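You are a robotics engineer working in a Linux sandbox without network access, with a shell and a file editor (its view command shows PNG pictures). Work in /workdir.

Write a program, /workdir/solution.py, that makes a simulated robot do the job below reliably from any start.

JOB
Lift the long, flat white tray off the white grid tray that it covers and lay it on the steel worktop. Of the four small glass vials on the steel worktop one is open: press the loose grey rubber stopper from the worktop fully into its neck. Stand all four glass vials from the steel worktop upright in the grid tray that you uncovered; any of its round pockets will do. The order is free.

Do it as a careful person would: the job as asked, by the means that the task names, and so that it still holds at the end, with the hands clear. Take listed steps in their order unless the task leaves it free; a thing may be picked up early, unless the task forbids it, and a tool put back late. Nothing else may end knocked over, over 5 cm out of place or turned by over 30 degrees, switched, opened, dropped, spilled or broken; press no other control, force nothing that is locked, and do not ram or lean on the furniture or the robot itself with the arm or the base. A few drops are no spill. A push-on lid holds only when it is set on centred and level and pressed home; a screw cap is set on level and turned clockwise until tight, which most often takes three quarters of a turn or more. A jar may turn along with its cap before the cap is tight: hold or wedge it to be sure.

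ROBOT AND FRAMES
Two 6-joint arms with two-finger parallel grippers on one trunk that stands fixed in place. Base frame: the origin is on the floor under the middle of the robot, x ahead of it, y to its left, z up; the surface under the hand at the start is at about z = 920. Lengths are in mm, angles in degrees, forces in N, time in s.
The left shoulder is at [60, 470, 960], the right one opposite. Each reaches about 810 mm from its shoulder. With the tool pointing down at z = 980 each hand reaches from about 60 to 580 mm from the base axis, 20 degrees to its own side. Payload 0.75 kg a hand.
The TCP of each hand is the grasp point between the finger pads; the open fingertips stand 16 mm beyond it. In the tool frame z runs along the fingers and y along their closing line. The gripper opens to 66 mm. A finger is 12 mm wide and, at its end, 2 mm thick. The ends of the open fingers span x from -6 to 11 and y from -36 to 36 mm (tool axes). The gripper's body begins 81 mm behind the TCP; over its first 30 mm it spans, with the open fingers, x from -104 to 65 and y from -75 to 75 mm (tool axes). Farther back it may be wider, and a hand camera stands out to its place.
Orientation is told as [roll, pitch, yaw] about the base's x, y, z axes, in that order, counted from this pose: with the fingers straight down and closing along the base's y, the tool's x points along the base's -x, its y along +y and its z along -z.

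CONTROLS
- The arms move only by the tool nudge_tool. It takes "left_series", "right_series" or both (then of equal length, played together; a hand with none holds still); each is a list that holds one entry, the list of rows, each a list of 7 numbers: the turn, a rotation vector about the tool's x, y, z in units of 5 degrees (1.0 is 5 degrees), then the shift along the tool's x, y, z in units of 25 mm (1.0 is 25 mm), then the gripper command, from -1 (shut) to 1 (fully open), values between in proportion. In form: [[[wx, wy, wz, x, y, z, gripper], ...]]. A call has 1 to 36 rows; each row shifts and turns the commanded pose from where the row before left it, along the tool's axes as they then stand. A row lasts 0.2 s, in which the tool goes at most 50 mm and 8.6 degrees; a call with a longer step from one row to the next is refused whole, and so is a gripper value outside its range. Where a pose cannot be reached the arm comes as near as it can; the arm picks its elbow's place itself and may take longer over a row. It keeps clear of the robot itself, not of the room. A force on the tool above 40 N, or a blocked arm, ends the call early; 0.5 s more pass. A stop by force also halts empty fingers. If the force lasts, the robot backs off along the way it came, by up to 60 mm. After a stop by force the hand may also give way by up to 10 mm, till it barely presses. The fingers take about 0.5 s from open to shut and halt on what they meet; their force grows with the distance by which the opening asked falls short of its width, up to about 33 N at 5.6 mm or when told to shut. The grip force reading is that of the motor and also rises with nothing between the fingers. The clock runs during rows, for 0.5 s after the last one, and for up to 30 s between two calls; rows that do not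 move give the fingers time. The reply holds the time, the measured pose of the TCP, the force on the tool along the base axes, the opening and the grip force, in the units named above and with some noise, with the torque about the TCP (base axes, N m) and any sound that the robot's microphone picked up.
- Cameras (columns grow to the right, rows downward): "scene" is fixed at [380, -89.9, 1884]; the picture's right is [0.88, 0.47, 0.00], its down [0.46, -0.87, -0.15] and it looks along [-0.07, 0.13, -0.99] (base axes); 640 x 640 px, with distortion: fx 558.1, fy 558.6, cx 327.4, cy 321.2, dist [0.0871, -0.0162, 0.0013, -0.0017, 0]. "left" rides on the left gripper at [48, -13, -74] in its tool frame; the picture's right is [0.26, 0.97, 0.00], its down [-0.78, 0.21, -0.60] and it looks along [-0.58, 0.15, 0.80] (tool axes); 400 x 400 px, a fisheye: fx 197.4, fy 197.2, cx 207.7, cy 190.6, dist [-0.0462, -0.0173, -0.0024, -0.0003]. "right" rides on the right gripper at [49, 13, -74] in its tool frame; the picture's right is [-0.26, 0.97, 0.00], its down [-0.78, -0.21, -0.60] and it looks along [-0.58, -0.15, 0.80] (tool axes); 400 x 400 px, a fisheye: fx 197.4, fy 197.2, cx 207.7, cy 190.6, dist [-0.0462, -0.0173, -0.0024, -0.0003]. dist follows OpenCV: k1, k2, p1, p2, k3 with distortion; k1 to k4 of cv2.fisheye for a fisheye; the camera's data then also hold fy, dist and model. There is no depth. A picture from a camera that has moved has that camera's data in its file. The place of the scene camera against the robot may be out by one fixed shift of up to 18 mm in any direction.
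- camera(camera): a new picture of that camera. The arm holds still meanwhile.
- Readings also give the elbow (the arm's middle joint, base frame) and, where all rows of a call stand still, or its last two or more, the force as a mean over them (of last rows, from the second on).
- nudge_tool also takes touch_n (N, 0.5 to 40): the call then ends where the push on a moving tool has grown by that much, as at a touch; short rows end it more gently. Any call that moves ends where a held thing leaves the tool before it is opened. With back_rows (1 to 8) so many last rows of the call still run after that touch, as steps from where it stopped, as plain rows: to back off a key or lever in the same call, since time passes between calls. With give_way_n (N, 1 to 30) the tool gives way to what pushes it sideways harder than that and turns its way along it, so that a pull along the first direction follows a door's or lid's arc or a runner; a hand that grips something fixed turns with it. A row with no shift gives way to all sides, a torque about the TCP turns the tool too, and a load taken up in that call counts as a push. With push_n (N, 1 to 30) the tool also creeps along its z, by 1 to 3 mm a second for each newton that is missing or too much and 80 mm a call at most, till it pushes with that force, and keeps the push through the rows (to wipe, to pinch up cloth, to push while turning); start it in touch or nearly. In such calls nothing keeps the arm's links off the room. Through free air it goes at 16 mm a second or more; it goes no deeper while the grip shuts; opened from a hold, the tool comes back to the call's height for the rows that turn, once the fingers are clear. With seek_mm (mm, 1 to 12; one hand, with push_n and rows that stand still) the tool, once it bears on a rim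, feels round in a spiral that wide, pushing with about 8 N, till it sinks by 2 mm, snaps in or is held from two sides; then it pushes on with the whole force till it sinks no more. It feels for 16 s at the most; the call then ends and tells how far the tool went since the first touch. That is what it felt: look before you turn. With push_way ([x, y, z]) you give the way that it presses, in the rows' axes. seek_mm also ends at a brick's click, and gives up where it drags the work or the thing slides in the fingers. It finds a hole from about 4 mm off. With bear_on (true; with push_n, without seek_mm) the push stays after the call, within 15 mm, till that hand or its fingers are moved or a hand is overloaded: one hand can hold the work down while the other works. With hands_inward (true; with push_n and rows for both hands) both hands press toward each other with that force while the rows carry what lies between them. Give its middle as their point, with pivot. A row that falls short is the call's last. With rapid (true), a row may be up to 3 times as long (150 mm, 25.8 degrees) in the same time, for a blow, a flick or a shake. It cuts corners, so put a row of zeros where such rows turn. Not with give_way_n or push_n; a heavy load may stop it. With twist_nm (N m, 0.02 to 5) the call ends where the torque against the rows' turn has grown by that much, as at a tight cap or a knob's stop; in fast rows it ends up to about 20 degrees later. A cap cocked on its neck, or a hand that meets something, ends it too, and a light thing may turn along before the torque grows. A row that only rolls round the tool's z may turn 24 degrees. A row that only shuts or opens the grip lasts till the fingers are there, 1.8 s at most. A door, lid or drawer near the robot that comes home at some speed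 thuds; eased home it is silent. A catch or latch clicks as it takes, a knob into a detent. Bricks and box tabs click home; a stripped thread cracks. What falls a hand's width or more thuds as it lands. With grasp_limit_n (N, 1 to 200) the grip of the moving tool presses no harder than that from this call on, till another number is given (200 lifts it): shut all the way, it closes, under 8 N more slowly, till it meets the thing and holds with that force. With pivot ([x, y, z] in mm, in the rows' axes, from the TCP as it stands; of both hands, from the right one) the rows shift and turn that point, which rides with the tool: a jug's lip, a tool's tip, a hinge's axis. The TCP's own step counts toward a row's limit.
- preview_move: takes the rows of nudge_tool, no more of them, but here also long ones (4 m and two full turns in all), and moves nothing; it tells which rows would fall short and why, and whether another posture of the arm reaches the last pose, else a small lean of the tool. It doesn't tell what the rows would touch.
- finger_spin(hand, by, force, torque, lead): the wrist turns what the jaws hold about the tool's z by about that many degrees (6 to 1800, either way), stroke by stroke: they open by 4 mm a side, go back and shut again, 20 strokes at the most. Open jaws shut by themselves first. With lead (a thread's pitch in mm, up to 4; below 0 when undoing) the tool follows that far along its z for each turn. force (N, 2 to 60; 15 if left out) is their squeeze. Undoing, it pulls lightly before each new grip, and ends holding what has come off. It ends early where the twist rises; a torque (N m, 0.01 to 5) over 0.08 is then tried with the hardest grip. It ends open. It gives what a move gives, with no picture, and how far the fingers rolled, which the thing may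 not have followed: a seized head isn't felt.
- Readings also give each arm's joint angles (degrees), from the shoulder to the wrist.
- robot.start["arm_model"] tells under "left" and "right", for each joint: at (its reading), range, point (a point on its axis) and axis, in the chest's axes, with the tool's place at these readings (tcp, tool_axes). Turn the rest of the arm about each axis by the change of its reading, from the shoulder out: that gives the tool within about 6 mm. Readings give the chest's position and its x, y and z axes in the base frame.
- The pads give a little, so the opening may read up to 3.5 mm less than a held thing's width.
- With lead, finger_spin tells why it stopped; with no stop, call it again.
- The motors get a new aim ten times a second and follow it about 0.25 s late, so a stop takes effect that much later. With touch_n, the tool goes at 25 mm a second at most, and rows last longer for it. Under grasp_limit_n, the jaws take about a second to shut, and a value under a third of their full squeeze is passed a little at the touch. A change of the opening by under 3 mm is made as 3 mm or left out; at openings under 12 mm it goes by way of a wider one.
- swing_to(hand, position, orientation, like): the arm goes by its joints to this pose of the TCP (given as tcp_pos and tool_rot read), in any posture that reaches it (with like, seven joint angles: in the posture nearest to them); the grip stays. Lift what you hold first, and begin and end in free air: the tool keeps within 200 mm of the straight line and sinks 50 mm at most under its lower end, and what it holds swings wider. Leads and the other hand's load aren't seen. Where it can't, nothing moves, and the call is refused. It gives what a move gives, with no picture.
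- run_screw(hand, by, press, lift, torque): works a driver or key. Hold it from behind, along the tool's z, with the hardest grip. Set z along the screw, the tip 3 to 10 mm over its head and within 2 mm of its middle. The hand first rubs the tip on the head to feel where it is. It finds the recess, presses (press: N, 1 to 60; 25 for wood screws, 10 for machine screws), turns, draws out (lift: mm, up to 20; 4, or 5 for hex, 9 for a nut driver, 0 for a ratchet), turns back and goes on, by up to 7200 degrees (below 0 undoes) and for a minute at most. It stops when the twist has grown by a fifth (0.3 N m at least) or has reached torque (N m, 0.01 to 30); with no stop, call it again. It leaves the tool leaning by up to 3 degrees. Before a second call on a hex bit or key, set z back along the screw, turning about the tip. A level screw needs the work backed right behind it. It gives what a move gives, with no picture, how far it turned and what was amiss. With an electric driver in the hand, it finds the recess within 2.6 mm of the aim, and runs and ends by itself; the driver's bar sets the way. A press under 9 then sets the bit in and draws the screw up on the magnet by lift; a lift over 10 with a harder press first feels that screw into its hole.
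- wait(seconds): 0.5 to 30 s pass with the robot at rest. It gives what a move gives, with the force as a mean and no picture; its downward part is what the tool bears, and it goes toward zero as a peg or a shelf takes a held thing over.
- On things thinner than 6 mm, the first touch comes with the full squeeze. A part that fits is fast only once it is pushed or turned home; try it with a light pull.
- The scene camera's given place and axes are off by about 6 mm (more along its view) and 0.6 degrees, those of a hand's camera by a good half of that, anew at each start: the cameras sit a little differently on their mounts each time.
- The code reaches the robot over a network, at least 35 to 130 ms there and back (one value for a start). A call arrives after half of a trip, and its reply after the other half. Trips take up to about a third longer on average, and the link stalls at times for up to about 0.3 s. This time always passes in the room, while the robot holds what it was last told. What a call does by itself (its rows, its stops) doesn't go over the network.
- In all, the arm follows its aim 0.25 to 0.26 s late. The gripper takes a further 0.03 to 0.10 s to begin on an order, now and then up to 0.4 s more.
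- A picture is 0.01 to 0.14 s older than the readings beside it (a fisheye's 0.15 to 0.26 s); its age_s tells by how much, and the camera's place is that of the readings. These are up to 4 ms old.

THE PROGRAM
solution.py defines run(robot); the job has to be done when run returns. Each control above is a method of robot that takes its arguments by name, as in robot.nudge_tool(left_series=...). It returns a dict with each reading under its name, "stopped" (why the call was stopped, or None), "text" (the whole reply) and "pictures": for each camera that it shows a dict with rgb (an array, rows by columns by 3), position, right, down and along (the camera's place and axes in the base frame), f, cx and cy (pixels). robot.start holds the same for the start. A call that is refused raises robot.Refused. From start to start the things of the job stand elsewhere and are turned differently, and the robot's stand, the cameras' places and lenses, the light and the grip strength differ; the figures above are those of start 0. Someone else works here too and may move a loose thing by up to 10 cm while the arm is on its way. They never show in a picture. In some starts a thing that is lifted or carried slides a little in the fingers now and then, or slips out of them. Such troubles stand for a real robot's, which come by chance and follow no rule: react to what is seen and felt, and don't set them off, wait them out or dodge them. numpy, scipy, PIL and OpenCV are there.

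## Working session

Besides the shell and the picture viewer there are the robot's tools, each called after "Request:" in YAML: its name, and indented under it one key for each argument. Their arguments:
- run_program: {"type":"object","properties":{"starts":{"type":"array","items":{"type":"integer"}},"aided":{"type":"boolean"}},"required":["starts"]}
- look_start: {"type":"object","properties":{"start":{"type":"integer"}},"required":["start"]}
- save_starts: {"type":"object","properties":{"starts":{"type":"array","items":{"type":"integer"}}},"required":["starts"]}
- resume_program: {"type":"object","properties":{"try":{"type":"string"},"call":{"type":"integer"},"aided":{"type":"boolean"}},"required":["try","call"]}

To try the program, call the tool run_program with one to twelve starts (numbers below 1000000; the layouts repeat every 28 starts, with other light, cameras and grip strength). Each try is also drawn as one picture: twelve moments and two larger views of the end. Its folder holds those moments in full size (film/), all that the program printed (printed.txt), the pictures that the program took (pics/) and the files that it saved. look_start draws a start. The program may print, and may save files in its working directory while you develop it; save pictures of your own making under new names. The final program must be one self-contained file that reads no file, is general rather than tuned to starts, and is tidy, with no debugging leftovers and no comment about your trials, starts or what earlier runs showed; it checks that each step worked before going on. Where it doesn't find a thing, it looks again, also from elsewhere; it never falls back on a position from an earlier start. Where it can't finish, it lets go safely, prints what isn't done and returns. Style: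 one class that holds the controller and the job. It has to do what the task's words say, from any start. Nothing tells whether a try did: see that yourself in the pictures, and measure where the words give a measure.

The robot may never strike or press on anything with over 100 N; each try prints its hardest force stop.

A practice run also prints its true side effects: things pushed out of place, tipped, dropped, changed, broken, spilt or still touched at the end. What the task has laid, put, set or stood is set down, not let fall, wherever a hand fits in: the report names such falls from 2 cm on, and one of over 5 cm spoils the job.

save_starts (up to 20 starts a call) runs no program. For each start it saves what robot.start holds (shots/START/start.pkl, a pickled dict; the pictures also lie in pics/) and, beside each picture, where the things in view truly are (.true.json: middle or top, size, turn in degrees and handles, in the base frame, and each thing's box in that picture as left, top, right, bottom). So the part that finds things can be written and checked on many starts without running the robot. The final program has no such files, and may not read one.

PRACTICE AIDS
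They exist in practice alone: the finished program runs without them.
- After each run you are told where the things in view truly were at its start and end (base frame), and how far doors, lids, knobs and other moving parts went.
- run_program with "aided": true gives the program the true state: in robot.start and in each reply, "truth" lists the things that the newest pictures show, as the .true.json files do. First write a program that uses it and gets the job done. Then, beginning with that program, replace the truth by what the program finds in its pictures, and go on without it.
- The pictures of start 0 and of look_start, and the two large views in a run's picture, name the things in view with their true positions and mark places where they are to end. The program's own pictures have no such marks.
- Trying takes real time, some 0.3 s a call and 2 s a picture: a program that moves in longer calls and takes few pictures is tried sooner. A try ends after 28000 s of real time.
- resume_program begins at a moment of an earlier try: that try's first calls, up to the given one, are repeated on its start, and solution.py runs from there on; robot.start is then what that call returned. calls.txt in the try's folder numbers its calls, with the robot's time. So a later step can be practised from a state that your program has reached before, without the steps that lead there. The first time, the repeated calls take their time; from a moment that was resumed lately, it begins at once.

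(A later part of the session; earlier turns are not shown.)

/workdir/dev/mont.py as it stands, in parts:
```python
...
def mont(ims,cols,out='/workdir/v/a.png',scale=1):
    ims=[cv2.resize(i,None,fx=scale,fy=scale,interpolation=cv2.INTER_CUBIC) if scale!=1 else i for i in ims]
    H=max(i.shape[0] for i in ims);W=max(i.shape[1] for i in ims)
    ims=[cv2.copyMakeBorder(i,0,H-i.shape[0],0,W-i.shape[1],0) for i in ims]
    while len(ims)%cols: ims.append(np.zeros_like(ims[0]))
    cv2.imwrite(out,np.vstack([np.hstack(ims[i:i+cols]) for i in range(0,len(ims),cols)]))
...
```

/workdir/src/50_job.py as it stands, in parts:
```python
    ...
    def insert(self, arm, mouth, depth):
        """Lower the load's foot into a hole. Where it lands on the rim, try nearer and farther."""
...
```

```bash
cd /workdir; cat src/10_motion.py
```

```text
class VialJob:
    """The controller of both arms, the eyes, and the steps of the job."""

    def __init__(self, robot):
        self.robot = robot
        self.reading = robot.start
        self.arms = {hand: self.describe_arm(hand) for hand in HANDS}
        self.scene_correction = np.eye(4)
        self.grid = self.tray = None
        self.things, self.mistaken, self.used_pockets = [], [], []
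        self.bare_view = self.stoppered = None
        self.snapped, self.setbacks = False, 0

    @property
    def worktop(self):
        return self.grid[2, 3] - GRID_HEIGHT

    # ---------------------------------------------------------------- geometry

    @staticmethod
    def turn(vector):
        return cv2.Rodrigues(np.asarray(vector, float))[0]

    @staticmethod
    def turn_vector(matrix):
        return Rotation.from_matrix(matrix).as_rotvec()

    @staticmethod
    def pose(position, axes):
        u, _, vt = np.linalg.svd(np.asarray(axes, float))
        result = np.eye(4)
        result[:3, :3], result[:3, 3] = u @ vt, position
        return result

    @staticmethod
    def apply(pose, points):
        return np.asarray(points, float) @ pose[:3, :3].T + pose[:3, 3]

    @staticmethod
    def shifted(pose, by):
        result = pose.copy()
        result[:3, 3] += by
        return result

    def tool_pose(self, point, heading, lean, local=(0, 0, 0)):
        """The pose that leans the fingers towards `heading` and puts their `local` at `point`."""
        axes = Rotation.from_euler("yz", [-lean, heading], degrees=True).as_matrix() * [-1, 1, -1]
        return self.pose(np.asarray(point, float) - axes @ local, axes)

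    def between(self, start, goal, share):
        turn = self.turn_vector(goal[:3, :3] @ start[:3, :3].T)
        position = start[:3, 3] + share * (goal[:3, 3] - start[:3, 3])
        return self.pose(position, self.turn(share * turn) @ start[:3, :3])

    def gap(self, start, goal):
        """The distance (mm) and the angle (degrees) between two poses."""
        angle = np.linalg.norm(self.turn_vector(goal[:3, :3] @ start[:3, :3].T))
        return np.linalg.norm(goal[:3, 3] - start[:3, 3]), np.degrees(angle)

    # ---------------------------------------------------------------- kinematics

    def describe_arm(self, hand):
        model = self.reading["arm_model"][hand]
        chest = np.array(self.reading["chest position"])
        axes = np.array(model["axis"])[JOINTS]
        tool = self.pose(chest + model["tcp"], np.transpose(model["tool_axes"]))
        camera = np.linalg.inv(tool) @ self.camera_pose(self.reading["pictures"][hand])
        return SimpleNamespace(
            hand=hand, rest=np.radians(model["at"])[JOINTS], limits=np.radians(model["range"])[JOINTS],
            points=chest + np.array(model["point"])[JOINTS], tool=tool,
            axes=axes / np.linalg.norm(axes, axis=1, keepdims=True), camera=camera, mount=camera,
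            mount_by_fingers=camera, offsets=np.zeros(6), slack=np.radians(SLACK), aim=None, opening=FULL_OPENING,
            sightings=[], load=None)

    def camera_pose(self, picture):
        return self.pose(picture["position"],
                         np.transpose([picture["right"], picture["down"], picture["along"]]))

    def forward(self, arm, angles):
        """The tool's pose and the Jacobian at these joint angles."""
        frame = np.eye(4)
        points, axes = np.zeros((6, 3)), np.zeros((6, 3))
        for j in range(6):
            points[j], axes[j] = self.apply(frame, arm.points[j]), frame[:3, :3] @ arm.axes[j]
            link = np.eye(4)
            link[:3, :3] = self.turn(arm.axes[j] * (angles[j] - arm.rest[j]))
            link[:3, 3] = arm.points[j] - link[:3, :3] @ arm.points[j]
            frame = frame @ link
        tool = frame @ arm.tool
        return tool, np.vstack([np.cross(axes, tool[:3, 3] - points).T, axes.T])

    def inverse(self, arm, goal, angles):
        """The joint angles near `angles` that give this pose, or None."""
        angles = np.array(angles)
        for _ in range(40):
            tool, jacobian = self.forward(arm, angles)
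            error = np.r_[goal[:3, 3] - tool[:3, 3], self.turn_vector(goal[:3, :3] @ tool[:3, :3].T)]
            if np.abs(error[:3]).max() < 0.01 and np.abs(error[3:]).max() < 1e-4:
                return angles
            step = np.linalg.lstsq(jacobian, error, rcond=None)[0]
            angles += step * min(1.0, 0.25 / np.abs(step).max())
        return None

    def read_angles(self, arm):
        """The joint angles as read, made finer with the tool's read pose."""
        coarse = np.radians(self.reading[f"{arm.hand}_joint angles"])[JOINTS]
        axes = Rotation.from_euler("xyz", self.reading[f"{arm.hand}_tool_rot"], degrees=True).as_matrix()
        fine = self.inverse(arm, self.pose(self.reading[f"{arm.hand}_tcp_pos"], axes * [-1, 1, -1]), coarse)
        return coarse if fine is None else fine

    def angles(self, arm):
        """The true joint angles."""
        return self.read_angles(arm) + arm.offsets

    def where(self, arm):
        """The tool's true pose."""
        return self.forward(arm, self.angles(arm))[0]

    def tool_point(self, arm, angles, local):
        """Where the tool's point `local` is at these angles, and how each joint moves it."""
        tool, jacobian = self.forward(arm, angles)
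        point = self.apply(tool, local)
        return point, jacobian[:3] + np.cross(jacobian[3:].T, point - tool[:3, 3]).T

    def at_height(self, arm, angles, local, height):
        """These angles with the shoulder turned until the tool's point `local` is at `height`."""
        angles = angles.copy()
        for _ in range(3):
            point, jacobian = self.tool_point(arm, angles, local)
            angles[SHOULDER] += (height - point[2]) / jacobian[2, SHOULDER]
        return angles

    @staticmethod
    def bearing(arm, point):
        """The direction from the shoulder to a point, in degrees."""
        return np.degrees(np.arctan2(*(point - arm.points[SHOULDER])[1::-1]))

    def solve(self, arm, goal):
        """True joint angles for this pose that are well inside the arm's ranges, or None."""
        if np.linalg.norm(self.apply(goal, WRIST_CENTRE) - arm.points[SHOULDER]) > ARM_LENGTH:
            return None
        angles = np.radians([0.0, 25, 55, 0, 85, 0])
        swing = self.bearing(arm, goal[:3, 3]) - self.bearing(arm, arm.tool[:3, 3])
        angles[WAIST] = arm.rest[WAIST] + np.radians(swing) * arm.axes[WAIST, 2]
        angles = self.inverse(arm, goal, angles)
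        if angles is None:
            return None
        read, room = angles - arm.offsets, np.radians([5, 5, 28, 80, 125, 60])
        inside = (read > arm.limits[:, 0] + room).all() and (read < arm.limits[:, 1] - np.radians(5)).all()
        return angles if inside else None

    def reach(self, arm, goal):
        """True joint angles for a pose that has to be reached."""
        angles = self.solve(arm, goal)
        if angles is None:
            raise Setback("a pose is out of reach")
        return angles

    # ---------------------------------------------------------------- motion

    def send(self, arm, aims, grips=None, **options):
        """Command a row for each of these joint aims; False if the arm was stopped."""
        rows, last = [], self.forward(arm, arm.aim)[0]
        for aim, opening in zip(aims, grips or [arm.opening] * len(aims)):
            goal = self.forward(arm, aim)[0]
            distance, angle = self.gap(last, goal)
            parts, start = int(max(distance / 48, angle / 8.2)) + 1, last
            for part in range(1, parts + 1):
                stop = self.between(start, goal, part / parts)
                step = np.linalg.inv(last) @ stop
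                rows.append([*np.degrees(self.turn_vector(step[:3, :3])) / 5, *step[:3, 3] / 25,
                             2 * opening / FULL_OPENING - 1])
                last = stop
            arm.aim, arm.opening = aim.copy(), opening
        for first in range(0, len(rows), 36):
            series = {f"{arm.hand}_series": [np.array(rows[first:first + 36]).tolist()]}
            self.reading = self.robot.nudge_tool(**series, **options)
            self.snapped |= "snap" in self.reading["text"]
            if self.reading["stopped"] or "out of reach" in self.reading["text"]:
                arm.aim = self.read_angles(arm)
                self.relax(arm)
                return False
        return True

    def relax(self, arm):
        """Put the aim amid each joint's slack, where the arm stands still and presses on nothing."""
        aim = self.read_angles(arm) + arm.slack.mean(axis=0)
        goal = self.forward(arm, aim)[0]
        angles = Rotation.from_matrix(goal[:3, :3] * [-1, 1, -1]).as_euler("xyz", degrees=True)
        self.reading = self.robot.swing_to(hand=arm.hand, position=goal[:3, 3].tolist(), orientation=angles.tolist())
        arm.aim = aim

    def grip(self, arm, *openings):
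        """Order these openings one after the other; gives the width that the fingers reach."""
        openings = [*openings, openings[-1], openings[-1]]
        self.send(arm, [arm.aim] * len(openings), openings)
        return self.width(arm)

    def width(self, arm):
        return self.reading[f"{arm.hand}_gripper_width"]

    def follow(self, arm, path):
        """Lead the joints along `path`, taking up their slack, and leave them relaxed at its end."""
        path = np.vstack([self.angles(arm), path]) - arm.offsets
        middle = arm.slack.mean(axis=0)
        leads, run, lead = [], np.zeros(6), middle
        for step in np.diff(path, axis=0):
            moving = np.abs(step) > np.radians(0.004)
            lead = np.where(moving, np.where(step > 0, arm.slack[1], arm.slack[0]), lead)
            run = np.where(step * run < 0, step, run + step)
            leads.append(lead)
        aims = [path[0] + (leads[0] + 2 * middle) / 3, path[0] + (5 * leads[0] + middle) / 6]
        aims += list(path[1:] + leads)
        aims += [aims[-1], path[-1] + (lead + middle) / 2, path[-1] + middle]
        if not self.send(arm, aims):
            raise Setback("the arm was stopped on its way")
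        missed = np.clip(path[-1] - self.read_angles(arm), -0.01, 0.01) * (np.abs(run) > np.radians(2))
        arm.slack += 0.2 * missed

    def shares(self, start, goal, speed):
        """How far along a smooth move between two poses each row is, at `speed` mm a row."""
        distance, angle = self.gap(start, goal)
        count = int(1.5 * max(distance / speed, angle / 7)) + 3
        return (1 - np.cos(np.pi * np.arange(1, count + 1) / count)) / 2

    def carry(self, arm, goal, speed=22.0):
        """Move the tool in a straight line to this pose."""
        path = [self.angles(arm)]
        start = self.forward(arm, path[0])[0]
        for share in self.shares(start, goal, speed):
            path.append(self.inverse(arm, self.between(start, goal, share), path[-1]))
            if path[-1] is None:
                raise Setback("a straight move leaves the arm's reach")
        self.follow(arm, path[1:])

    def travel(self, arm, goal):
        """Go to these joint angles: up first, then across above everything, and down last."""
        def lifted(angles):
            height = self.tool_point(arm, angles, FINGERTIPS)[0][2]
            return self.at_height(arm, angles, FINGERTIPS, max(height, TRAVEL_HEIGHT))

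        start, path = self.angles(arm), []
        corners = [start, lifted(start), lifted(goal), goal]
        for leg, (first, last) in enumerate(zip(corners, corners[1:])):
            if np.abs(last - first).max() > 1e-3:
                shares = self.shares(self.forward(arm, first)[0], self.forward(arm, last)[0], 36 if leg == 1 else 20)
                steps = [first + share * (last - first) for share in shares]
                path += [lifted(step) for step in steps] if leg == 1 else steps
        if path:
            self.follow(arm, path)

    def park(self):
        """Draw both hands back, clear of the worktop and of the view from above."""
        for arm in self.arms.values():
            spot = np.array([130.0, np.sign(arm.points[SHOULDER, 1]) * 230, WORKTOP + 200])
            if np.linalg.norm(self.where(arm)[:3, 3] - spot) > 30:
                self.travel(arm, self.reach(arm, self.tool_pose(spot, self.bearing(arm, spot), 0)))
                self.relax(arm)

    def line_up(self, arm, local, target, tolerance=0.5):
        """Shift the hand until lowering it would bring the tool's point `local` onto `target`.

        The waist and the wrist do the shifting, with a dying shake that frees them from friction.
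        Each try ends a little off at random, so later tries correct less and ask for less.
        """
        joints, tries = [WAIST, WRIST], np.zeros(6)
        base = self.read_angles(arm) + arm.slack.mean(axis=0)
        for attempt in range(12):
            landing, jacobian = self.tool_point(arm, self.at_height(arm, self.angles(arm), local, target[2]), local)
            miss, allowed = (target - landing)[:2], tolerance + 0.08 * attempt
            if np.linalg.norm(miss) < allowed:
                return
            change = np.zeros(6)
            change[joints] = np.linalg.solve(jacobian[:2, joints], miss)
            needed = np.abs(change) * np.linalg.norm(jacobian[:2], axis=0) > 0.7 * allowed
            if not needed.any():
                return
            tries += needed
            base = base + needed * change * np.where(tries > 1, 0.5, 1.0)
            aim, shake = np.where(needed, base, arm.aim), np.radians(SHAKE) * needed
            self.send(arm, [aim + shake * (1 - row / 8) * (-1) ** row for row in range(9)])
        raise Setback("the hand could not be lined up")

    def go_to_height(self, arm, local, height, tolerance=0.6, wary=9.0):
        """Raise or lower the tool's point `local` by the shoulder alone, which hardly shifts it.

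        The last `wary` mm of a way down go in small steps and end at a light touch.
        Gives by how much the point stays above `height`.
        """
        def remaining():
            point, jacobian = self.tool_point(arm, self.angles(arm), local)
            return point[2] - height, -jacobian[2, SHOULDER]

        above, lever = remaining()
        down, goal = above > 0, arm.aim.copy()
        lead = arm.slack[int(down), SHOULDER]
        step, free_lag = max(0, above - wary) if down else above, lead * lever + 7
        goal[SHOULDER] = self.read_angles(arm)[SHOULDER] + lead
        for _ in range(20 if down else 4):
            if (above if down else -above) < tolerance:
                break
            goal[SHOULDER] += step / lever
            count = int(abs(goal - arm.aim)[SHOULDER] * lever / 6) + 2
            shares = np.sin(np.pi / 2 * np.arange(1, count + 1) / count)
            if not self.send(arm, [arm.aim + share * (goal - arm.aim) for share in shares]):
                break
            before, (above, lever) = above, remaining()
            lag = (goal - self.read_angles(arm))[SHOULDER] * lever
            if 1 < step <= 2.5 and before - above > 0.75 * step:
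                free_lag = lag
            if down and lag > free_lag + 4:
                break
            step = min(2.5, above)
        return remaining()[0]
```

```bash
cd /workdir; cat src/30_things.py; cat dev/off.py; cat /tmp/exp_job.py; cat dev/build.sh; cat dev/final.sh
```

```text
    # ---------------------------------------------------------------- vials and the stopper

    def shape(self, kind, axis=UP):
        """The outline of a round thing whose foot is the origin and whose x points at the camera."""
        def sides(bottom, top, count):
            return [self.line([0, y * bottom[0], bottom[1]], [0, y * top[0], top[1]], count) for y in (-1, 1)]

        def near(radius, height, count, span=90):
            return [self.arc(radius, height, count, -span, span)]

        def far(radius, height, count, span=90):
            return [self.arc(radius, height, count, 180 - span, 180 + span)]

        if kind == NECK:
            return np.vstack(sides((12.2, 22), (12.2, 31), 4) + near(8, 45, 10)
                             + far(6.5, 38, 8, 60) + far(10, 48, 6, 60))
        top, body = HEIGHT[kind], sides((12.2, 2), (12.2, 31), 6)
        if self.toppled(axis):
            return np.vstack(body + sides((11.8, 33), (8.3, 38), 4) + near(12.1, 0, 4, 50) + far(12.1, 0, 4, 50)
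                             + near(9.8, 43, 4, 55) + near(9.5, top, 3, 55) + far(9.5, top, 3, 55))
        parts = [] if kind == STOPPER else body + near(12.1, 1, 13)
        if kind == OPEN:
            return np.vstack(parts + near(10, 44, 8) + far(10, 47.5, 8) + far(6.3, 48, 4))
        return np.vstack(parts + near(9.4, top - 2.4, 12) + far(9.25, top - 0.5, 12) + far(4.25, top, 3, 70))

    @staticmethod
    def toppled(axis):
        return axis[2] < 0.85

    @staticmethod
    def astray(thing):
        """True for a vial that rests in some other way than upright on the worktop."""
        return thing.level > 1

    @staticmethod
    def middle(thing):
        return thing.foot + HEIGHT[thing.kind] / 2 * thing.axis

    @staticmethod
    def facing(view, strokes, feet, axis=UP):
        """These strokes set on each foot along the axis, and turned towards the camera."""
        across = np.cross(axis, view.pose[:3, 3] - feet)
        across /= np.linalg.norm(across, axis=-1, keepdims=True)
        frames = np.stack(np.broadcast_arrays(np.cross(across, axis), across, axis), axis=-2)
        points = strokes.reshape(-1, 3) @ frames + feet[..., None, :]
        return points.reshape(points.shape[:-2] + strokes.shape)

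    def rate(self, view, kind, feet, axis=UP):
        """How well a thing of this kind on each foot agrees with the picture; seen end on, it shows no sides."""
        strokes, sight = self.shape(kind, axis), feet - view.pose[:3, 3]
        slant = np.linalg.norm(np.cross(axis, sight), axis=-1) / np.linalg.norm(sight, axis=-1)
        weights = np.where(strokes[:, 0, 2] == strokes[:, 1, 2], 1, np.minimum(1, (slant[..., None] / 0.15) ** 2))
        return np.average(self.likeness(view, self.facing(view, strokes, feet, axis)), axis=-1, weights=weights)

    @staticmethod
    def lattice(centre, span, pitch):
        """Level points at this pitch within `span` (x and y) of the centre."""
        xs, ys = (np.arange(-(half // pitch), half // pitch + 1) * pitch for half in np.broadcast_to(span, 2))
        return centre + np.stack(np.meshgrid(xs, ys, [0.0], indexing="ij"), axis=-1)[:, :, 0]

    def outside(self, pose, half, points):
        """How far these points lie outside a rectangle, seen from above."""
        return (np.abs(self.apply(np.linalg.inv(pose), points)[..., :2]) - half).max(axis=-1)

    def measure(self, views, kind, foot, span, axis=UP):
        """The foot within `span` of `foot` that fits these pictures best, and how well the last one fits.

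        Several pictures also tell its height.
        """
        expected, rise = foot, 2.4 * (len(views) > 1)
        for reach, pitch in ((span, 0.6), (0.6, 0.2)):
            heights = np.arange(-rise, rise + 0.01, pitch)[:, None, None] * UP
            feet = (self.lattice(foot, reach + 0.01, pitch).reshape(-1, 3) + heights).reshape(-1, 3)
            scores = [self.rate(view, kind, feet, axis) for view in views]
            best = np.argmax(np.mean(scores, axis=0) - (feet - expected) ** 2 @ [0.0015, 0.0015, 0.02])
            foot, rise = feet[best], rise / 4
        return foot, scores[-1][best]

    def shades(self, view, image, foot, *arc, axis=UP):
        """The image's values along an arc round the axis of a thing that stands on this foot."""
        return self.sample(image, self.project(view, self.facing(view, self.arc(*arc), foot, axis).mean(axis=1)))

    def doubt(self, view, kind, foot):
        """How much the shades of a thing, against those around it, speak against its kind."""
        top = HEIGHT[kind]
        around = np.median(self.shades(view, view.gray, foot, 30, top / 2, 24)) + 1
        light = np.sqrt(around * view.white)
        doubts = [self.shades(view, view.edges, foot, 30, top / 2, 24).mean() - 0.36]
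        if kind == OPEN:
            doubts.append(1.5 * (0.67 - np.median(self.shades(view, view.gray, foot, 8, top, 12)) / light))
        else:
            doubts.append(1.5 * (np.percentile(self.shades(view, view.gray, foot, 6, top, 12), 90) / light - 0.53))
        if kind == STOPPER:
            doubts.append(0.7 - np.percentile(self.shades(view, view.gray, foot, 13, top - 1, 16), 20) / around)
        else:
            doubts.append(self.shades(view, view.gray, foot, 11, 2, 8, -80, 80).mean() / light - 0.68)
        return 2 * np.clip(doubts, 0, None).sum()

    def candidates(self, view, centre, span):
        """What may be a vial or a stopper on the worktop within `span` of the centre, best first."""
        pitch, found = 1.2 if view.arm else 2.0, []
        feet = self.lattice(np.r_[centre[:2], self.worktop], span, pitch)
        free = (self.outside(self.grid, GRID_HALF, feet) > 6) & (self.outside(self.tray, TRAY_HALF, feet) > 6)
        free &= self.sample(cv2.blur(view.edges, (15, 15)), self.project(view, feet)) > (0 if view.arm else 0.14)
        batches = np.array_split(feet[free], free.sum() // 2000 + 1)
        for kind in KINDS:
            scores = np.zeros(free.shape)
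            scores[free] = np.concatenate([self.rate(view, kind, batch) for batch in batches])
            for foot in feet[(scores == ndimage.maximum_filter(scores, 7)) & (scores > 0.35)]:
                foot, score = self.measure([view], kind, foot, pitch)
                score -= self.doubt(view, kind, foot)
                found.append(self.candidate(kind, foot, UP, score, 0.15 * (kind == STOPPER)))
        if self.setbacks and self.bare_view and not view.arm:
            found += self.dropped(view)
        return sorted([thing for thing in found if thing.score > 0.42], key=lambda thing: -thing.score)

    def candidate(self, kind, foot, axis, score, handicap=0.0):
        """A loose thing; it counts for less each time that one was sought in vain at that place."""
        score -= 0.15 * sum(old.kind == kind and np.linalg.norm(foot - old.foot) < 6 for old in self.mistaken)
        return SimpleNamespace(kind=kind, foot=foot, axis=axis, level=foot[2] - self.worktop, pocket=None,
                               score=score, worth=score - 0.2 - handicap)

    def dropped(self, view):
        """The likeliest dropped vial of each kind, by what is new from above since the grid was uncovered."""
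        change = np.abs(np.log((view.gray + 10) / (self.bare_view.gray + 10)))
        new = np.clip(cv2.dilate(change, np.ones((3, 3))) / 0.12, 0, 1)
        news = SimpleNamespace(**{**vars(view), "grain": view.grain * new[..., None]})

        def possible(points):
            return self.sample(cv2.blur(new, (11, 11)), self.project(view, points)) > 0.5

        kinds = [kind for kind in (OPEN, CLOSED) if self.missing(kind) > 0]
        return [vial for kind in kinds for vial in self.fallen(news, kind, possible)[:1] if vial.score > 0.5]

    def fallen(self, view, kind, possible):
        """The ways a vial may lie about or stand on the grid with its middle at a `possible` point, best first."""
        found, anywhere = [], self.lattice(np.zeros(3), (240, 410), 1.4 if view.arm else 2).reshape(-1, 3)
        for tilt, height, nearest, farthest in RESTS:
            in_pocket = not tilt and height < GRID_HEIGHT + VIAL_HEIGHT / 2
            middles = self.apply(self.grid, (POCKETS if in_pocket else anywhere) + (height - GRID_HEIGHT) * UP)
            middles = middles[possible(middles)]
            for vial in self.stowed():
                middles = middles[np.linalg.norm((middles - vial.foot)[:, :2], axis=1) > 22]
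            for heading in range(0, 360, 4 if tilt else 360):
                axis = self.vial_axes(tilt, heading)[:, 2]
                ends = middles + np.multiply.outer([-0.5, 0.5], VIAL_HEIGHT * axis)[:, None]
                beyond = self.outside(self.grid, GRID_HALF, ends).min(axis=0)
                feet = ends[0, (nearest < beyond) & (beyond < farthest)]
                if len(feet):
                    foot = feet[self.rate(view, kind, feet, axis).argmax()]
                    foot, score = self.measure([view], kind, foot, 3.6 if view.arm else 1.8, axis)
                    if kind == CLOSED and not view.arm:
                        cap = np.median(self.shades(view, view.gray, foot, 5, HEIGHT[kind] - 1.5, 12, axis=axis))
                        score -= 2 * max(0, cap / view.white - 0.48 + 0.1 * axis[2])
                    found.append(self.candidate(kind, foot, axis, score, 0.04 if in_pocket else 0.1))
        return sorted(found, key=lambda vial: -vial.worth)

    @staticmethod
    def vial_axes(tilt, heading):
        return Rotation.from_euler("yz", [tilt, heading], degrees=True).as_matrix()

    def find_things(self, view, centre, span):
        """Add to the known things those candidates that together make up the missing ones best."""
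        def apart(*pair):
            one, other = (thing.foot + np.outer([0, 0.5, 1], HEIGHT[thing.kind] * thing.axis) for thing in pair)
            size = np.abs(np.diff(self.project(view, one[0] + np.outer([0, 1], [18, 0, 0])))) * (not view.arm)
            return (np.linalg.norm(one[:, None] - other, axis=-1).min() > 20
                    and np.abs(self.project(view, one)[:, None] - self.project(view, other)).min() > size)

        sets = [[]]
        for new in self.candidates(view, centre, span)[:14]:
            sets += [chosen + [new] for chosen in sets if all(apart(new, old) for old in self.things + chosen)
                     and sum(old.kind == new.kind for old in chosen) < self.missing(new.kind)]
        self.things += max(sets, key=lambda chosen: sum(new.worth for new in chosen))

    def missing(self, kind):
        """How many things of this kind there are besides the known ones."""
        known = sum(thing.kind == kind for thing in self.things)
        return (AT_END if self.stoppered else AT_START)[kind] - known

    # ---------------------------------------------------------------- the white tray

    def tray_outline(self):
        strokes = []
        for inset, z, count in ((0, TRAY_HEIGHT, 8), (TRAY_RIM, TRAY_HEIGHT, 4), (TRAY_WALL, 11, 4)):
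            x, y = TRAY_HALF - inset
            for sign in (-1, 1):
                strokes += [self.line([sign * x, 10 - y, z], [sign * x, y - 10, z], 2 * count),
                            self.line([8 - x, sign * y, z], [x - 8, sign * y, z], count)]
        return np.vstack(strokes)

    def settled(self, tray):
        """The tray at this place and turn as it rests: on the grid, on the worktop, or from one to the other."""
        yaw = np.arctan2(tray[1, 0], tray[0, 0])
        level, length = self.pose([*tray[:2, 3], self.worktop], self.turn(yaw * UP)), TRAY_HALF[1]
        bottom = self.lattice(np.zeros(3), TRAY_HALF - 3, 2)
        borne = bottom[self.outside(self.grid, GRID_HALF, self.apply(level, bottom)) < 0, 1]
        if not len(borne):
            return level
        if borne.min() <= 0 <= borne.max():
            return self.shifted(level, GRID_HEIGHT * UP)
        edge = borne[np.abs(borne).argmin()]
        slope = GRID_HEIGHT / (abs(edge) + length)
        return level @ self.pose(slope * length * UP, self.turn([np.sign(edge) * slope, 0, 0]))

    def find_tray(self, view, near, span, turns):
        """The best pose of the tray's foot within `span` and `turns` degrees of `near`, and its fit."""
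        outline = self.tray_outline()
        for reach, pitch, turn, step in ((span, 2.5, turns, 1.5), (10, 2, 1.0, 1.0), (2.5, 0.8, 1.0, 0.5)):
            near = self.settled(near)
            feet, best = self.lattice(near[:3, 3], reach, pitch).reshape(-1, 3), (-1.0, near)
            for yaw in np.radians(np.arange(-turn, turn + 0.01, step)):
                axes = self.turn(yaw * UP) @ near[:3, :3]
                scores = self.likeness(view, feet[:, None, None] + outline @ axes.T).mean(axis=-1)
                if scores.max() > best[0]:
                    best = scores.max(), self.pose(feet[scores.argmax()], axes)
            near = best[1]
        shown = self.sample(view.legible, self.project(view, self.apply(near, outline))).mean()
        return self.settled(near), best[0] / max(shown, 0.15)
import sys,os,pickle,time,json,glob,numpy as np,cv2
sys.path.insert(0,'/workdir/dev')
from mont import mont
from geo import truth,start
src=''.join(open(f).read() for f in sorted(glob.glob('/workdir/src/[0-8]*.py')))
open('/tmp/joined.py','w').write(src)
exec(compile(src,'/tmp/joined.py','exec'))
np.set_printoptions(precision=2,suppress=True,linewidth=220,sign=' ')
class Fake:
    def __init__(s,st): s.start=st; s.cur=st
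    def camera(s,camera): return s.cur
    def wait(s,seconds): return s.rd
def load(run): return pickle.load(open(f'/workdir/runs/{run}/log.pkl','rb'))
def replay(J,L,i):
    n,k,o=L[i]
    for j in range(i,-1,-1):
        if 'left_tcp_pos' in L[j][2]: J.reading=L[j][2]; break
    J.robot.cur=o; J.robot.rd=J.reading
    return J.look(J.arms.get(k['camera']))
def show(view,pix=(),sc=2,crop=None,mask=False,gamma=1.,label=None):
    im=view.picture['rgb'][:,:,::-1].copy()
    if gamma!=1: im=(255*(im/255.)**gamma).astype(np.uint8)
    if mask: im[view.clear<.5,2]=120
    x0=y0=0
    if crop is not None:
        x0,y0,x1,y1=[int(v) for v in crop]; im=cv2.copyMakeBorder(im,200,200,200,200,0)[y0+200:y1+200,x0+200:x1+200]
    im=cv2.resize(im,None,fx=sc,fy=sc,interpolation=cv2.INTER_CUBIC)
    for P,col in zip(pix,[(0,0,255),(0,255,0),(255,128,0),(0,255,255)]*9):
        for p in np.ravel(P): cv2.circle(im,(int(((p.real-x0+.5)*sc-.5)*4),int(((p.imag-y0+.5)*sc-.5)*4)),4,col,-1,shift=2)
    if label is not None: cv2.putText(im,str(label),(3,14),0,0.5,(0,255,255),1)
    return im
def true_things(T):
    out=[]
    for t in T:
        if 'centre' not in t: continue
        if t['name']=='glass vial': out.append((OPEN,np.array(t['centre'][:2])))
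        if t['name']=='stoppered vial': out.append((CLOSED,np.array(t['centre'][:2])))
        if t['name']=='rubber stopper' and t['centre'][2]<940: out.append((STOPPER,np.array(t['centre'][:2])))
    return out
def scene_job(i):
    st=start(i); J=VialJob(Fake(st)); G=np.array([t for t in truth(i) if 'grid' in t['name']][0]['centre'])+[0,0,14]
    v=J.look(); g=J.fit_grid(v,J.spot_grid(v,J.pose([450,50,GRID_TOP],np.eye(3)),(250,450),[0],[-4,0,4]),(2,1.5,1.5))
    J.grid=J.pose(G,np.eye(3)); J.scene_correction=J.grid@np.linalg.inv(g); return J,J.look()
def set_state(J,S):
    J.grid,J.tray,J.things,J.scene_correction=S['grid'],S['tray'],S['things'],S['scene']
    for h,a in J.arms.items():
        for kk,vv in S['arms'][h].items(): setattr(a,kk,vv)
def views(run,by=None):
    L=load(run); J=VialJob(Fake(L[0][2]))
    for i,(n,k,o) in enumerate(L):
        if n=='camera' and (by is None or o['by'][-1] in by):
            set_state(J,o['state']); yield i,J,replay(J,L,i),o
def commands(L,J,hand):
    a=J.arms[hand]; cmd=None
    for i,(n,k,o) in enumerate(L):
        if 'left_tcp_pos' in o: J.reading=o
        if n=='swing_to' and k['hand']==hand:
            cmd=J.pose(k['position'],Rotation.from_euler('xyz',k['orientation'],degrees=True).as_matrix()*[-1,1,-1])
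        elif n=='nudge_tool' and hand+'_series' in k:
            for r in k[hand+'_series'][0]: cmd=cmd@J.pose(np.array(r[3:6])*25,J.turn(np.radians(r[:3])*5))
        else: continue
        q=J.read_angles(a); yield i,k,o,np.degrees(q),np.degrees(J.inverse(a,cmd,q))
NAMES={'glass vial':OPEN,'stoppered vial':CLOSED,'rubber stopper':STOPPER}
def scenes(sel=lambda d:True):
    J=VialJob(Fake(start(0)))
    for d in pickle.load(open('/tmp/scenes.pkl','rb')):
        if not sel(d): continue
        J.robot.cur={'pictures':{'scene':d['pic']}}; J.scene_correction=d['corr']; J.grid=d['grid']
        tray=[t for t in d['T'] if 'white' in t['name']][0]; J.tray=J.pose(np.array(tray['centre'])-9*UP,J.turn(np.radians(tray['yaw']+90)*UP))
        d['tr']=[(NAMES[t['name']],np.r_[t['centre'][:2],920.]) for t in d['T'] if t['name'] in NAMES and t['foot_top_z'][0]<922 and t.get('tilt',0)<5]
        yield d,J,J.look()
def experiment(robot):
    import sys,io,contextlib
    class Tee(io.StringIO):
        def write(s,t): return super().write(t if t in('\n',' ') or not s.getvalue().endswith('\n') else '%d '%(len(robot.log)-1)+t)
    buf=Tee(); buf.write('\n')
    try:
        with contextlib.redirect_stdout(buf): Aided(robot).work()
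    finally:
        open('out.txt','w').write(buf.getvalue()); seen=set()
        for l in buf.getvalue().split('\n'):
            b=l.partition(' ')[2]
            if b.startswith(('Setback','STOPPED','TIPPED','Not done','LOST','GRID')) and b[:30] not in seen and 'limit at 40' not in b: seen.add(b[:30]); print(l[:100])
cd /workdir; touch /tmp/res.py; (cat src/00_head.py; echo; cat src/[1-8]*.py dev/harness.py dev/aided.py /tmp/res.py /tmp/exp.py) > solution.py; python3 -c "import solution"; python3 dev/lint.py solution.py
cd /workdir; (cat src/00_head.py; echo; cat src/[1-9]*.py) | grep -v '# dbg$' | cat -s | python3 -c "
import sys,re
s=sys.stdin.read()
s=re.sub(r'\n\n(class |def )',r'\n\n\n\1',s)
sys.stdout.write(s)" > solution.py; python3 -c "import solution"; python3 dev/lint.py solution.py all; wc -l solution.py
```

```bash
cd /workdir; ls runs/057_start1078; ls runs/057_start1078/pics | grep scene | grep png | tr '\n' ' '; sed -n 195,312p runs/057_start1078/calls.txt | awk '{printf "%s %s %s; ", $1,$2,$4}'; echo; cat dev/harness.py dev/aided.py
```

```text
calls.txt
film
film.png
pics
printed.txt
solution.py
000_scene.png 009_scene.png 045_scene.png 049_scene.png 064_scene.png 086_scene.png 118_scene.png 125_scene.png 171_scene.png 209_scene.png 254_scene.png 280_scene.png 286_scene.png 292_scene.png 298_scene.png 304_scene.png 347_scene.png 366_scene.png 393_scene.png 420_scene.png 447_scene.png 474_scene.png 195 383.8 camera; 196 385.1 nudge_tool; 197 387.5 nudge_tool; 198 389.9 nudge_tool; 199 392.4 nudge_tool; 200 394.8 nudge_tool; 201 396.2 nudge_tool; 202 397.3 nudge_tool; 203 398.4 nudge_tool; 204 399.4 nudge_tool; 205 400.4 nudge_tool; 206 401.5 nudge_tool; 207 402.5 nudge_tool; 208 403.6 nudge_tool; 209 404.6 nudge_tool; 210 405.6 nudge_tool; 211 406.7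 nudge_tool; 212 407.7 nudge_tool; 213 408.7 nudge_tool; 214 409.8 nudge_tool; 215 412.2 nudge_tool; 216 415.7 nudge_tool; 217 422.1 nudge_tool; 218 423.0 swing_to; 219 423.1 camera; 220 434.9 nudge_tool; 221 436.0 wait; 222 436.2 camera; 223 439.0 nudge_tool; 224 440.2 wait; 225 440.3 camera; 226 442.8 nudge_tool; 227 445.3 nudge_tool; 228 447.7 nudge_tool; 229 449.9 nudge_tool; 230 451.0 nudge_tool; 231 452.0 nudge_tool; 232 453.0 nudge_tool; 233 454.1 nudge_tool; 234 455.2 wait; 235 455.4 camera; 236 458.2 nudge_tool; 237 462.1 nudge_tool; 238 465.2 nudge_tool; 239 466.1 swing_to; 240 468.8 nudge_tool; 241 474.2 nudge_tool; 242 475.1 swing_to; 243 475.2 camera; 244 487.4 nudge_tool; 245 488.5 wait; 246 488.6 camera; 247 494.7 nudge_tool; 248 495.6 swing_to; 249 499.9 camera; 250 512.3 nudge_tool; 251 513.4 wait; 252 513.5 camera; 253 519.6 nudge_tool; 254 520.5 swing_to; 255 525.0 camera; 256 536.3 nudge_tool; 257 537.4 wait; 258 537.5 camera; 259 543.6 nudge_tool; 260 544.4 swing_to; 261 545.2 camera; 262 556.9 nudge_tool; 263 558.0 wait; 264 558.2 camera; 265 563.7 nudge_tool; 266 564.5 swing_to; 267 564.6 camera; 268 577.1 nudge_tool; 269 578.2 wait; 270 578.3 camera; 271 581.2 nudge_tool; 272 582.3 wait; 273 582.4 camera; 274 584.9 nudge_tool; 275 586.4 nudge_tool; 276 587.4 nudge_tool; 277 588.4 nudge_tool; 278 589.4 nudge_tool; 279 590.5 nudge_tool; 280 591.8 wait; 281 591.9 camera; 282 594.4 nudge_tool; 283 598.6 nudge_tool; 284 602.4 nudge_tool; 285 603.6 wait; 286 603.7 camera; 287 605.2 nudge_tool; 288 606.2 nudge_tool; 289 607.3 nudge_tool; 290 609.7 nudge_tool; 291 612.1 nudge_tool; 292 613.4 nudge_tool; 293 614.4 nudge_tool; 294 615.5 nudge_tool; 295 616.5 nudge_tool; 296 617.5 nudge_tool; 297 618.5 nudge_tool; 298 619.6 nudge_tool; 299 621.2 nudge_tool;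 300 622.3 nudge_tool; 301 623.3 nudge_tool; 302 624.3 nudge_tool; 303 626.4 nudge_tool; 304 628.0 nudge_tool; 305 629.2 nudge_tool; 306 635.6 nudge_tool; 307 636.4 swing_to; 308 636.5 camera; 309 648.8 nudge_tool; 310 649.9 wait; 311 650.0 camera; 312 651.5 nudge_tool; 


import pickle, time, traceback
class Logged:
    def __init__(s, robot):
        s.r = robot; s.start = robot.start; s.Refused = robot.Refused; s.log = [('start', {}, dict(robot.start))]
    def __getattr__(s, name):
        def f(**k):
            o = getattr(s.r, name)(**k); s.log.append((name, k, dict(o)))
            if o.get('stopped'): print('STOPPED', len(s.log) - 1, o['stopped'])
            return o
        return f
    def save(s): pickle.dump(s.log, open('log.pkl', 'wb'))
def state_of(J):
    import copy
    return copy.deepcopy(dict(grid=J.grid, tray=J.tray, things=J.things, scene=J.scene_correction,
        arms={h: {k: getattr(a, k) for k in ('mount', 'mount_by_fingers', 'offsets', 'slack', 'sightings', 'opening')} for h, a in J.arms.items()}))
def restore(J, S):
    J.grid, J.tray, J.things, J.scene_correction = S['grid'], S['tray'], S['things'], S['scene']
    for h, a in J.arms.items():
        for k, v in S['arms'][h].items(): setattr(a, k, v)
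class Dev(VialJob):
    def look(self, arm=None):
        v = super().look(arm); log = self.robot.log
        log[-1][2]['state'] = state_of(self); log[-1][2]['by'] = [f.name for f in traceback.extract_stack()[-3:-1]]
        return v
def run(robot):
    np.set_printoptions(precision=2, suppress=True, linewidth=220, sign=' ')
    r = Logged(robot)
    try: experiment(r)
    except Exception as e: print('CRASH',repr(e),[(f.name,f.lineno) for f in traceback.extract_tb(e.__traceback__)[-4:]])
    finally: r.save()
class Aided(Dev):
    def survey(self):
        v=super().survey()
        for n,k,o in self.robot.log[::-1]:
            if n=='camera':
                for t in o.get('truth',[]):
                    if t.get('tilt',0)>=8 and ('vial' in t['name'] or 'stopper' in t['name'] or 'white' in t['name']): print('TIPPED',t['name'],t['centre'],t['tilt'])
                break
        return v
    def calibrate_arm(self,arm):
        super().calibrate_arm(arm); r=np.zeros(1)
        print('cal',arm.hand,len(arm.sightings),np.degrees(arm.offsets),self.grid[:3,3],'res',np.abs(r).max().round(1),(arm.mount-arm.camera)[:3,3])
```

```bash
cd /workdir; cat src/20_eyes.py
```

```text
    # ---------------------------------------------------------------- pictures

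    def look(self, arm=None):
        """A new picture from this arm's camera, or from above, with the camera's true pose."""
        name = arm.hand if arm else "scene"
        if arm:
            self.reading = self.robot.wait(seconds=0.5)
        picture = self.robot.camera(camera=name)["pictures"][name]
        gray = picture["rgb"].astype(np.float32).mean(axis=2)
        view = SimpleNamespace(picture=picture, arm=arm, pose=self.camera_pose(picture),
                               gray=cv2.GaussianBlur(gray, (0, 0), 0.6), clear=np.ones_like(gray))
        if arm:
            view.angles, view.opening = self.read_angles(arm), self.width(arm)
            view.tool = self.forward(arm, view.angles + arm.offsets)[0]
            view.pose = view.tool @ arm.mount
            view.clear = self.clear_part(view)
        else:
            view.pose = self.scene_correction @ view.pose
        slope = cv2.Sobel(view.gray, -1, 1, 0, scale=0.125) + 1j * cv2.Sobel(view.gray, -1, 0, 1, scale=0.125)
        faint = np.maximum(2.5, cv2.GaussianBlur(view.gray, (0, 0), 8) / 40)
        grain = slope ** 2 / (np.abs(slope) ** 2 + faint ** 2) * view.clear
        view.grain = np.dstack([grain.real, grain.imag]).astype(np.float32)
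        view.edges = np.abs(grain).astype(np.float32)
        burnt = cv2.erode(view.gray, np.ones((3, 3))) > 245
        view.legible, view.white = view.clear * ~burnt, np.percentile(view.gray, 98) * (1 + 2 * burnt.mean())
        return view

    @staticmethod
    def project(view, points, pose=None):
        """The pixels of these points as complex numbers, column + 1j * row."""
        pose = view.pose if pose is None else pose
        local = (points - pose[:3, 3]) @ pose[:3, :3]
        across, depth = local[..., 0] + 1j * local[..., 1], local[..., 2]
        lens = view.picture
        k = lens["dist"]
        if lens["model"] == "fisheye":
            radius = np.abs(across) + 1e-9
            angle = np.minimum(np.arctan2(radius, depth), 1.5)
            flat = across / radius * angle * np.polyval([*k[3::-1], 1], angle ** 2)
        else:
            flat = across / depth
            square, skew = np.abs(flat) ** 2, k[3] + 1j * k[2]
            flat = flat * np.polyval([k[4], k[1], k[0], 1], square) + 2 * skew * square + np.conj(skew) * flat ** 2
        return lens["f"] * flat.real + lens["cx"] + 1j * (lens["fy"] * flat.imag + lens["cy"])

    @staticmethod
    def sample(image, pixels):
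        """The image's values at these pixels, 0 outside it."""
        count = pixels.size
        table = np.resize(pixels.astype(np.complex64), (count // 1024 + 1, 1024))
        values = cv2.remap(image, table.view(np.float32).reshape(-1, 1024, 2), None, cv2.INTER_LINEAR)
        return values.reshape(table.size, -1)[:count].reshape(pixels.shape + image.shape[2:])

    def clear_part(self, view):
        """1 where a hand's picture shows the room, 0 on the fingers and outside the lens."""
        clear = np.zeros_like(view.gray)
        cv2.circle(clear, (round(view.picture["cx"]), round(view.picture["cy"])), 192, 1, -1)
        for side in (-1, 1):
            for near, far in zip(FINGER[:-1], FINGER[1:]):
                corners = self.finger_corners(np.array([near, far]), view.opening, side)
                pixels = self.project(view, corners.reshape(-1, 3), view.arm.mount)
                hull = cv2.convexHull(np.round(np.c_[pixels.real, pixels.imag]).astype(np.int32))
                cv2.fillConvexPoly(clear, hull, 0)
        return cv2.erode(clear, np.ones((3, 3)))

    @staticmethod
    def finger_corners(sections, opening, side):
        """The corners, in the tool frame, of these cross-sections of one finger."""
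        corners = np.stack([sections[:, [x, y, 0]] for x in (1, 2) for y in (3, 4)], axis=1)
        return (corners + [0, opening / 2, 0]) * [1, side, 1]

    # ---------------------------------------------------------------- outlines

    @staticmethod
    def arc(radius, height, count, first=0, last=360):
        """Short strokes (count x 2 ends x 3) along a level circle, counter-clockwise."""
        angles = np.radians(first + (last - first) * (np.arange(count) + 0.5) / count)[:, None] + [-0.02, 0.02]
        return np.stack([radius * np.cos(angles), radius * np.sin(angles), np.full_like(angles, height)], axis=-1)

    @staticmethod
    def line(start, end, count):
        """Short strokes (count x 2 ends x 3) along a straight line."""
        shares = ((np.arange(count) + 0.5) / count)[:, None, None] + np.array([[-0.005], [0.005]])
        return np.asarray(start, float) + shares * np.subtract(end, start)

    def likeness(self, view, strokes):
        """How well edges in the picture run along each of these strokes, from -1 to 1."""
        ends = self.project(view, strokes)
        way = ends[..., 1] - ends[..., 0]
        way = (way / (np.abs(way) + 1e-9)) ** 2
        grain = self.sample(view.grain, ends.mean(axis=-1))
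        return -grain[..., 0] * way.real - grain[..., 1] * way.imag

    def snap(self, view, ends, reach, mask):
        """The edge next to each projected stroke that is brighter on the stroke's right."""
        way = ends[:, 1] - ends[:, 0]
        middles, normals = ends.mean(axis=1), 1j * way / np.abs(way)
        steps = np.arange(-reach - 1, reach + 1.01, 0.25)
        pixels = middles[:, None] + steps * normals[:, None]
        profile = self.sample(view.gray, pixels)
        rise = profile[:, 4:] - profile[:, :-4]
        best = rise[:, 2:-2].argmax(axis=1) + 2
        before, peak, after = (rise[np.arange(len(rise)), best + step] for step in (-2, 0, 2))
        offset = steps[best + 2] + np.clip(0.25 * (before - after) / (before - 2 * peak + after - 1e-6), -0.5, 0.5)
        found = (peak > 6) & (peak >= before) & (peak >= after) & (self.sample(mask, pixels).min(axis=1) > 0.5)
        return middles + offset * normals, normals, found

    def fit_edges(self, view, ends_at, spread, reaches, mask=None):
        """Fit the numbers, expected within `spread` of 0, from which `ends_at` projects an outline.

        Gives the numbers and which strokes then lie on an edge.
        """
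        spread = np.r_[spread, 0.4]
        scaled = np.zeros(len(spread))
        for reach in reaches:
            edges, normals, found = self.snap(view, ends_at((scaled * spread)[:-1]), reach,
                                              view.clear if mask is None else mask)

            def misses(trial):
                *numbers, blur = trial * spread
                return ((ends_at(np.array(numbers)).mean(axis=1) - edges) / normals).real + blur

            for _ in range(3):
                miss = misses(scaled)
                slopes = np.stack([misses(scaled + step) - miss for step in 1e-3 * np.eye(len(spread))], axis=1) * 1e3
                weights = found / (1 + (miss / (reach / 3)) ** 2) / 0.3
                scaled -= np.linalg.solve(slopes.T * weights @ slopes + np.eye(len(spread)),
                                          slopes.T @ (weights * miss) + scaled)
        return (scaled * spread)[:-1], found & (np.abs(misses(scaled)) < 0.7)

    def nudged(self, pose, change, about):
        """`pose` turned about a point by change[3:] (radians) and shifted by change[:3]."""
        turn = self.turn(change[3:])
        return self.pose(about + turn @ (pose[:3, 3] - about) + change[:3], turn @ pose[:3, :3])

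    # ---------------------------------------------------------------- the grid and calibration

    def spot_grid(self, view, near, span, tilts, yaws):
        """Search the picture for the pattern of pockets; gives the grid's pose as it appears."""
        pitch, best = 2.5, (0.0, None)
        xs, ys = (np.arange(-half - 125, half + 125, pitch) for half in span)
        plane = np.stack(np.meshgrid(xs, ys, [0.0], indexing="ij"), axis=-1)[:, :, 0]
        within = (np.abs(plane[..., :2]) <= span).all(axis=-1)
        reachable = self.apply(near, plane)[..., 0] < WORK_CENTRE[0] + WORK_HALF[0]
        radii = np.hypot(*np.mgrid[-8:9, -8:9]) * pitch
        wall, rim = np.float32((radii > 8) & (radii < 13)), np.uint8(np.abs(radii - 16.3) < 1.3)
        for tilt in [(0, 0, 0, a, b, 0) for a in np.radians(tilts) for b in np.radians(tilts)]:
            frame = self.nudged(near, np.array(tilt), near[:3, 3])
            pixels = self.project(view, self.apply(frame, plane))
            top = np.log(self.sample(view.gray, pixels) + 10)
            around = cv2.erode(cv2.dilate(top, np.ones((3, 3))), rim)
            pocket = np.clip(around - cv2.filter2D(top, -1, wall / wall.sum()), 0, 0.07)
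            pocket *= reachable & (self.sample(view.clear, pixels) > 0.5)
            for yaw in np.radians(yaws):
                pattern = np.zeros((101, 101), np.float32)
                cells = np.round(POCKETS @ self.turn(yaw * UP).T / pitch).astype(int) + 50
                pattern[cells[:, 0], cells[:, 1]] = 1
                score = cv2.filter2D(cv2.GaussianBlur(pocket, (0, 0), 1), -1, pattern) * within
                cell = np.unravel_index(score.argmax(), score.shape)
                if score[cell] > best[0]:
                    best = score[cell], frame @ self.pose(plane[cell], self.turn(yaw * UP))
        return best[1]

    def fit_grid(self, view, guess, reaches=(6, 4, 3, 2, 1.5), least=7):
        """The grid's pose as it appears in this picture, from the rims of its pockets, or None."""
        if guess is None:
            return None
        rims = (POCKETS[:, None, None] + self.arc(POCKET_RADIUS, 0, 20)).reshape(-1, 2, 3)
        change, on_edge = self.fit_edges(
            view, lambda c: self.project(view, self.apply(self.nudged(guess, c, guess[:3, 3]), rims)),
            [5, 5, 5] + [0.05 if view.arm else 0.01] * 3, reaches)
        view.pockets = on_edge.reshape(len(POCKETS), -1).mean(axis=1)
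        return self.nudged(guess, change, guess[:3, 3]) if (view.pockets > 0.5).sum() >= least else None

    def finger_edges(self, opening):
        """Strokes along the fingers' outlines as a hand camera sees them, bright side right."""
        corners = np.array([[-18, 4.6, -30], [-2.8, 0.5, 12], [0.3, 0.07, 16.7], [5.6, 0.07, 16.7],
                            [8.9, 3.7, 14], [13, 12.1, -6]]) + [0, opening / 2, 0]
        strokes = np.vstack([self.line(*corners[i:i + 2], count) for i, count in ((0, 15), (2, 4), (4, 11))])
        return np.vstack([strokes[:, ::-1], strokes * [1, -1, 1]])

    def calibrate_mount(self, arm, views):
        """Find where the camera sits on the hand, from its fingers at several openings."""
        strokes = [self.finger_edges(view.opening) for view in views]
        shifts = np.stack(np.meshgrid(*[np.arange(-14, 14.1, 1.0)] * 3), axis=-1).reshape(-1, 3)
        score = -0.002 * (shifts ** 2).sum(axis=1)
        for view, edges in zip(views, strokes):
            ends = self.project(view, edges[::2] - shifts[:, None, None], arm.camera)
            side = 2j * np.exp(1j * np.angle(ends[..., 1] - ends[..., 0]))
            bright, dark = (self.sample(view.gray, ends[..., 0] + sign * side) for sign in (1, -1))
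            score += np.clip((bright - dark) / 60, -0.5, 1).sum(axis=1)
        start = self.shifted(arm.camera, shifts[score.argmax()])
        changes = []
        for view, edges in zip(views, strokes):
            change, on_edge = self.fit_edges(
                view, lambda c: self.project(view, edges, self.nudged(start, c, FINGERTIPS)),
                [2, 2, 2, 0.003, 0.003, 0.003], (3, 2, 1.5), mask=np.ones_like(view.gray))
            if min(on_edge[:30].sum(), on_edge[30:].sum()) >= 15:
                changes.append(change)
        if changes:
            arm.mount = arm.mount_by_fingers = self.nudged(start, np.median(changes, axis=0), FINGERTIPS)
        return bool(changes)

    def calibrate(self):
        """Fit the grid's pose, the joints' offsets and the cameras' mounts to all sightings."""
        arms = list(self.arms.values())
        spread = np.r_[np.radians([0.8, 0.5, 0.5, 3, 3, 3]), 0.3, 0.3, 0.3, np.radians([0.35] * 3)]

        def adopt(numbers):
            self.grid = self.pose([*numbers[:2], GRID_TOP + numbers[2]], self.turn(numbers[3] * UP))
            for arm, errors in zip(arms, numbers[4:].reshape(2, 12) * spread):
                arm.offsets, arm.mount = errors[:6], self.nudged(arm.mount_by_fingers, errors[6:], FINGERTIPS)

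        def misses(numbers):
            adopt(numbers)
            result = [[numbers[2] / 1.5], numbers[4:]]
            for arm in arms:
                for angles, camera in arm.sightings:
                    tool = self.forward(arm, angles + arm.offsets)[0]
                    error = np.linalg.inv(tool) @ self.grid @ camera @ np.linalg.inv(arm.mount)
                    result += [(self.apply(error, [0, 0, 80]) - [0, 0, 80]) / 0.5,
                               self.turn_vector(error[:3, :3]) / np.radians(0.25)]
            return np.concatenate(result)

        guess = np.r_[self.grid[:2, 3], 0, self.turn_vector(self.grid[:3, :3])[2], np.zeros(24)]
        adopt(optimize.least_squares(misses, guess, loss="soft_l1", f_scale=2, ftol=1e-4,
                                     x_scale=[1, 1, 1, 0.003] + [1] * 24).x)
```

```bash
cd /workdir; ls runs/057_start1078/pics | grep png | sed -n 44,80p | tr '\n' ' '; cat dev/mont.py
```

```text
260_right.png 271_right.png 280_scene.png 283_right.png 286_scene.png 289_right.png 292_scene.png 295_right.png 298_scene.png 301_right.png 304_scene.png 307_right.png 310_right.png 318_right.png 324_right.png 347_scene.png 350_right.png 366_scene.png 369_left.png 374_right.png 380_left.png 385_right.png 390_left.png 393_scene.png 396_left.png 401_right.png 406_left.png 412_right.png 417_left.png 420_scene.png 423_left.png 428_right.png 433_left.png 439_right.png 444_left.png 447_scene.png 450_left.png import sys,pickle,cv2,numpy as np
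def mont(ims,cols,out='/workdir/v/a.png',scale=1):
    ims=[cv2.resize(i,None,fx=scale,fy=scale,interpolation=cv2.INTER_CUBIC) if scale!=1 else i for i in ims]
    H=max(i.shape[0] for i in ims);W=max(i.shape[1] for i in ims)
    ims=[cv2.copyMakeBorder(i,0,H-i.shape[0],0,W-i.shape[1],0) for i in ims]
    while len(ims)%cols: ims.append(np.zeros_like(ims[0]))
    cv2.imwrite(out,np.vstack([np.hstack(ims[i:i+cols]) for i in range(0,len(ims),cols)]))
if __name__=='__main__':
    L=pickle.load(open(sys.argv[1]+'/log.pkl','rb'))
    cols=int(sys.argv[2]); sc=float(sys.argv[3]); crop=None
    ims=[]
    for a in sys.argv[4:]:
        if ':' in a: crop=[int(v) for v in a.split(':')]; continue
        for c,p in L[int(a)][2]['pictures'].items():
            im=p['rgb'][:,:,::-1].copy()
            if crop: im=im[crop[1]:crop[3],crop[0]:crop[2]].copy()
            im=cv2.resize(im,None,fx=sc,fy=sc,interpolation=cv2.INTER_CUBIC)
            cv2.putText(im,a,(5,20),0,0.6,(0,255,255),2); ims.append(im)
    mont(ims,cols,'v/a.png')
```

```bash
cd /workdir; cat > /tmp/m.py <<'E'
import sys; sys.path.insert(0,'/workdir/dev')
from mont import mont
import cv2
d='/workdir/runs/057_start1078/pics/'
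ims=[]
for n in ['280_scene','286_scene','304_scene','366_scene']:
    im=cv2.imread(d+n+'.png')[230:380,350:500]; im=cv2.resize(im,(400,400),interpolation=cv2.INTER_CUBIC); cv2.putText(im,n,(5,20),0,0.6,(0,255,255),2); ims.append(im)
for n in ['283_right','289_right','295_right','301_right']:
    im=cv2.imread(d+n+'.png'); cv2.putText(im,n,(5,20),0,0.6,(0,255,255),2); ims.append(im)
mont(ims,4)
E
python3 /tmp/m.py
```

```text
(no output)
```

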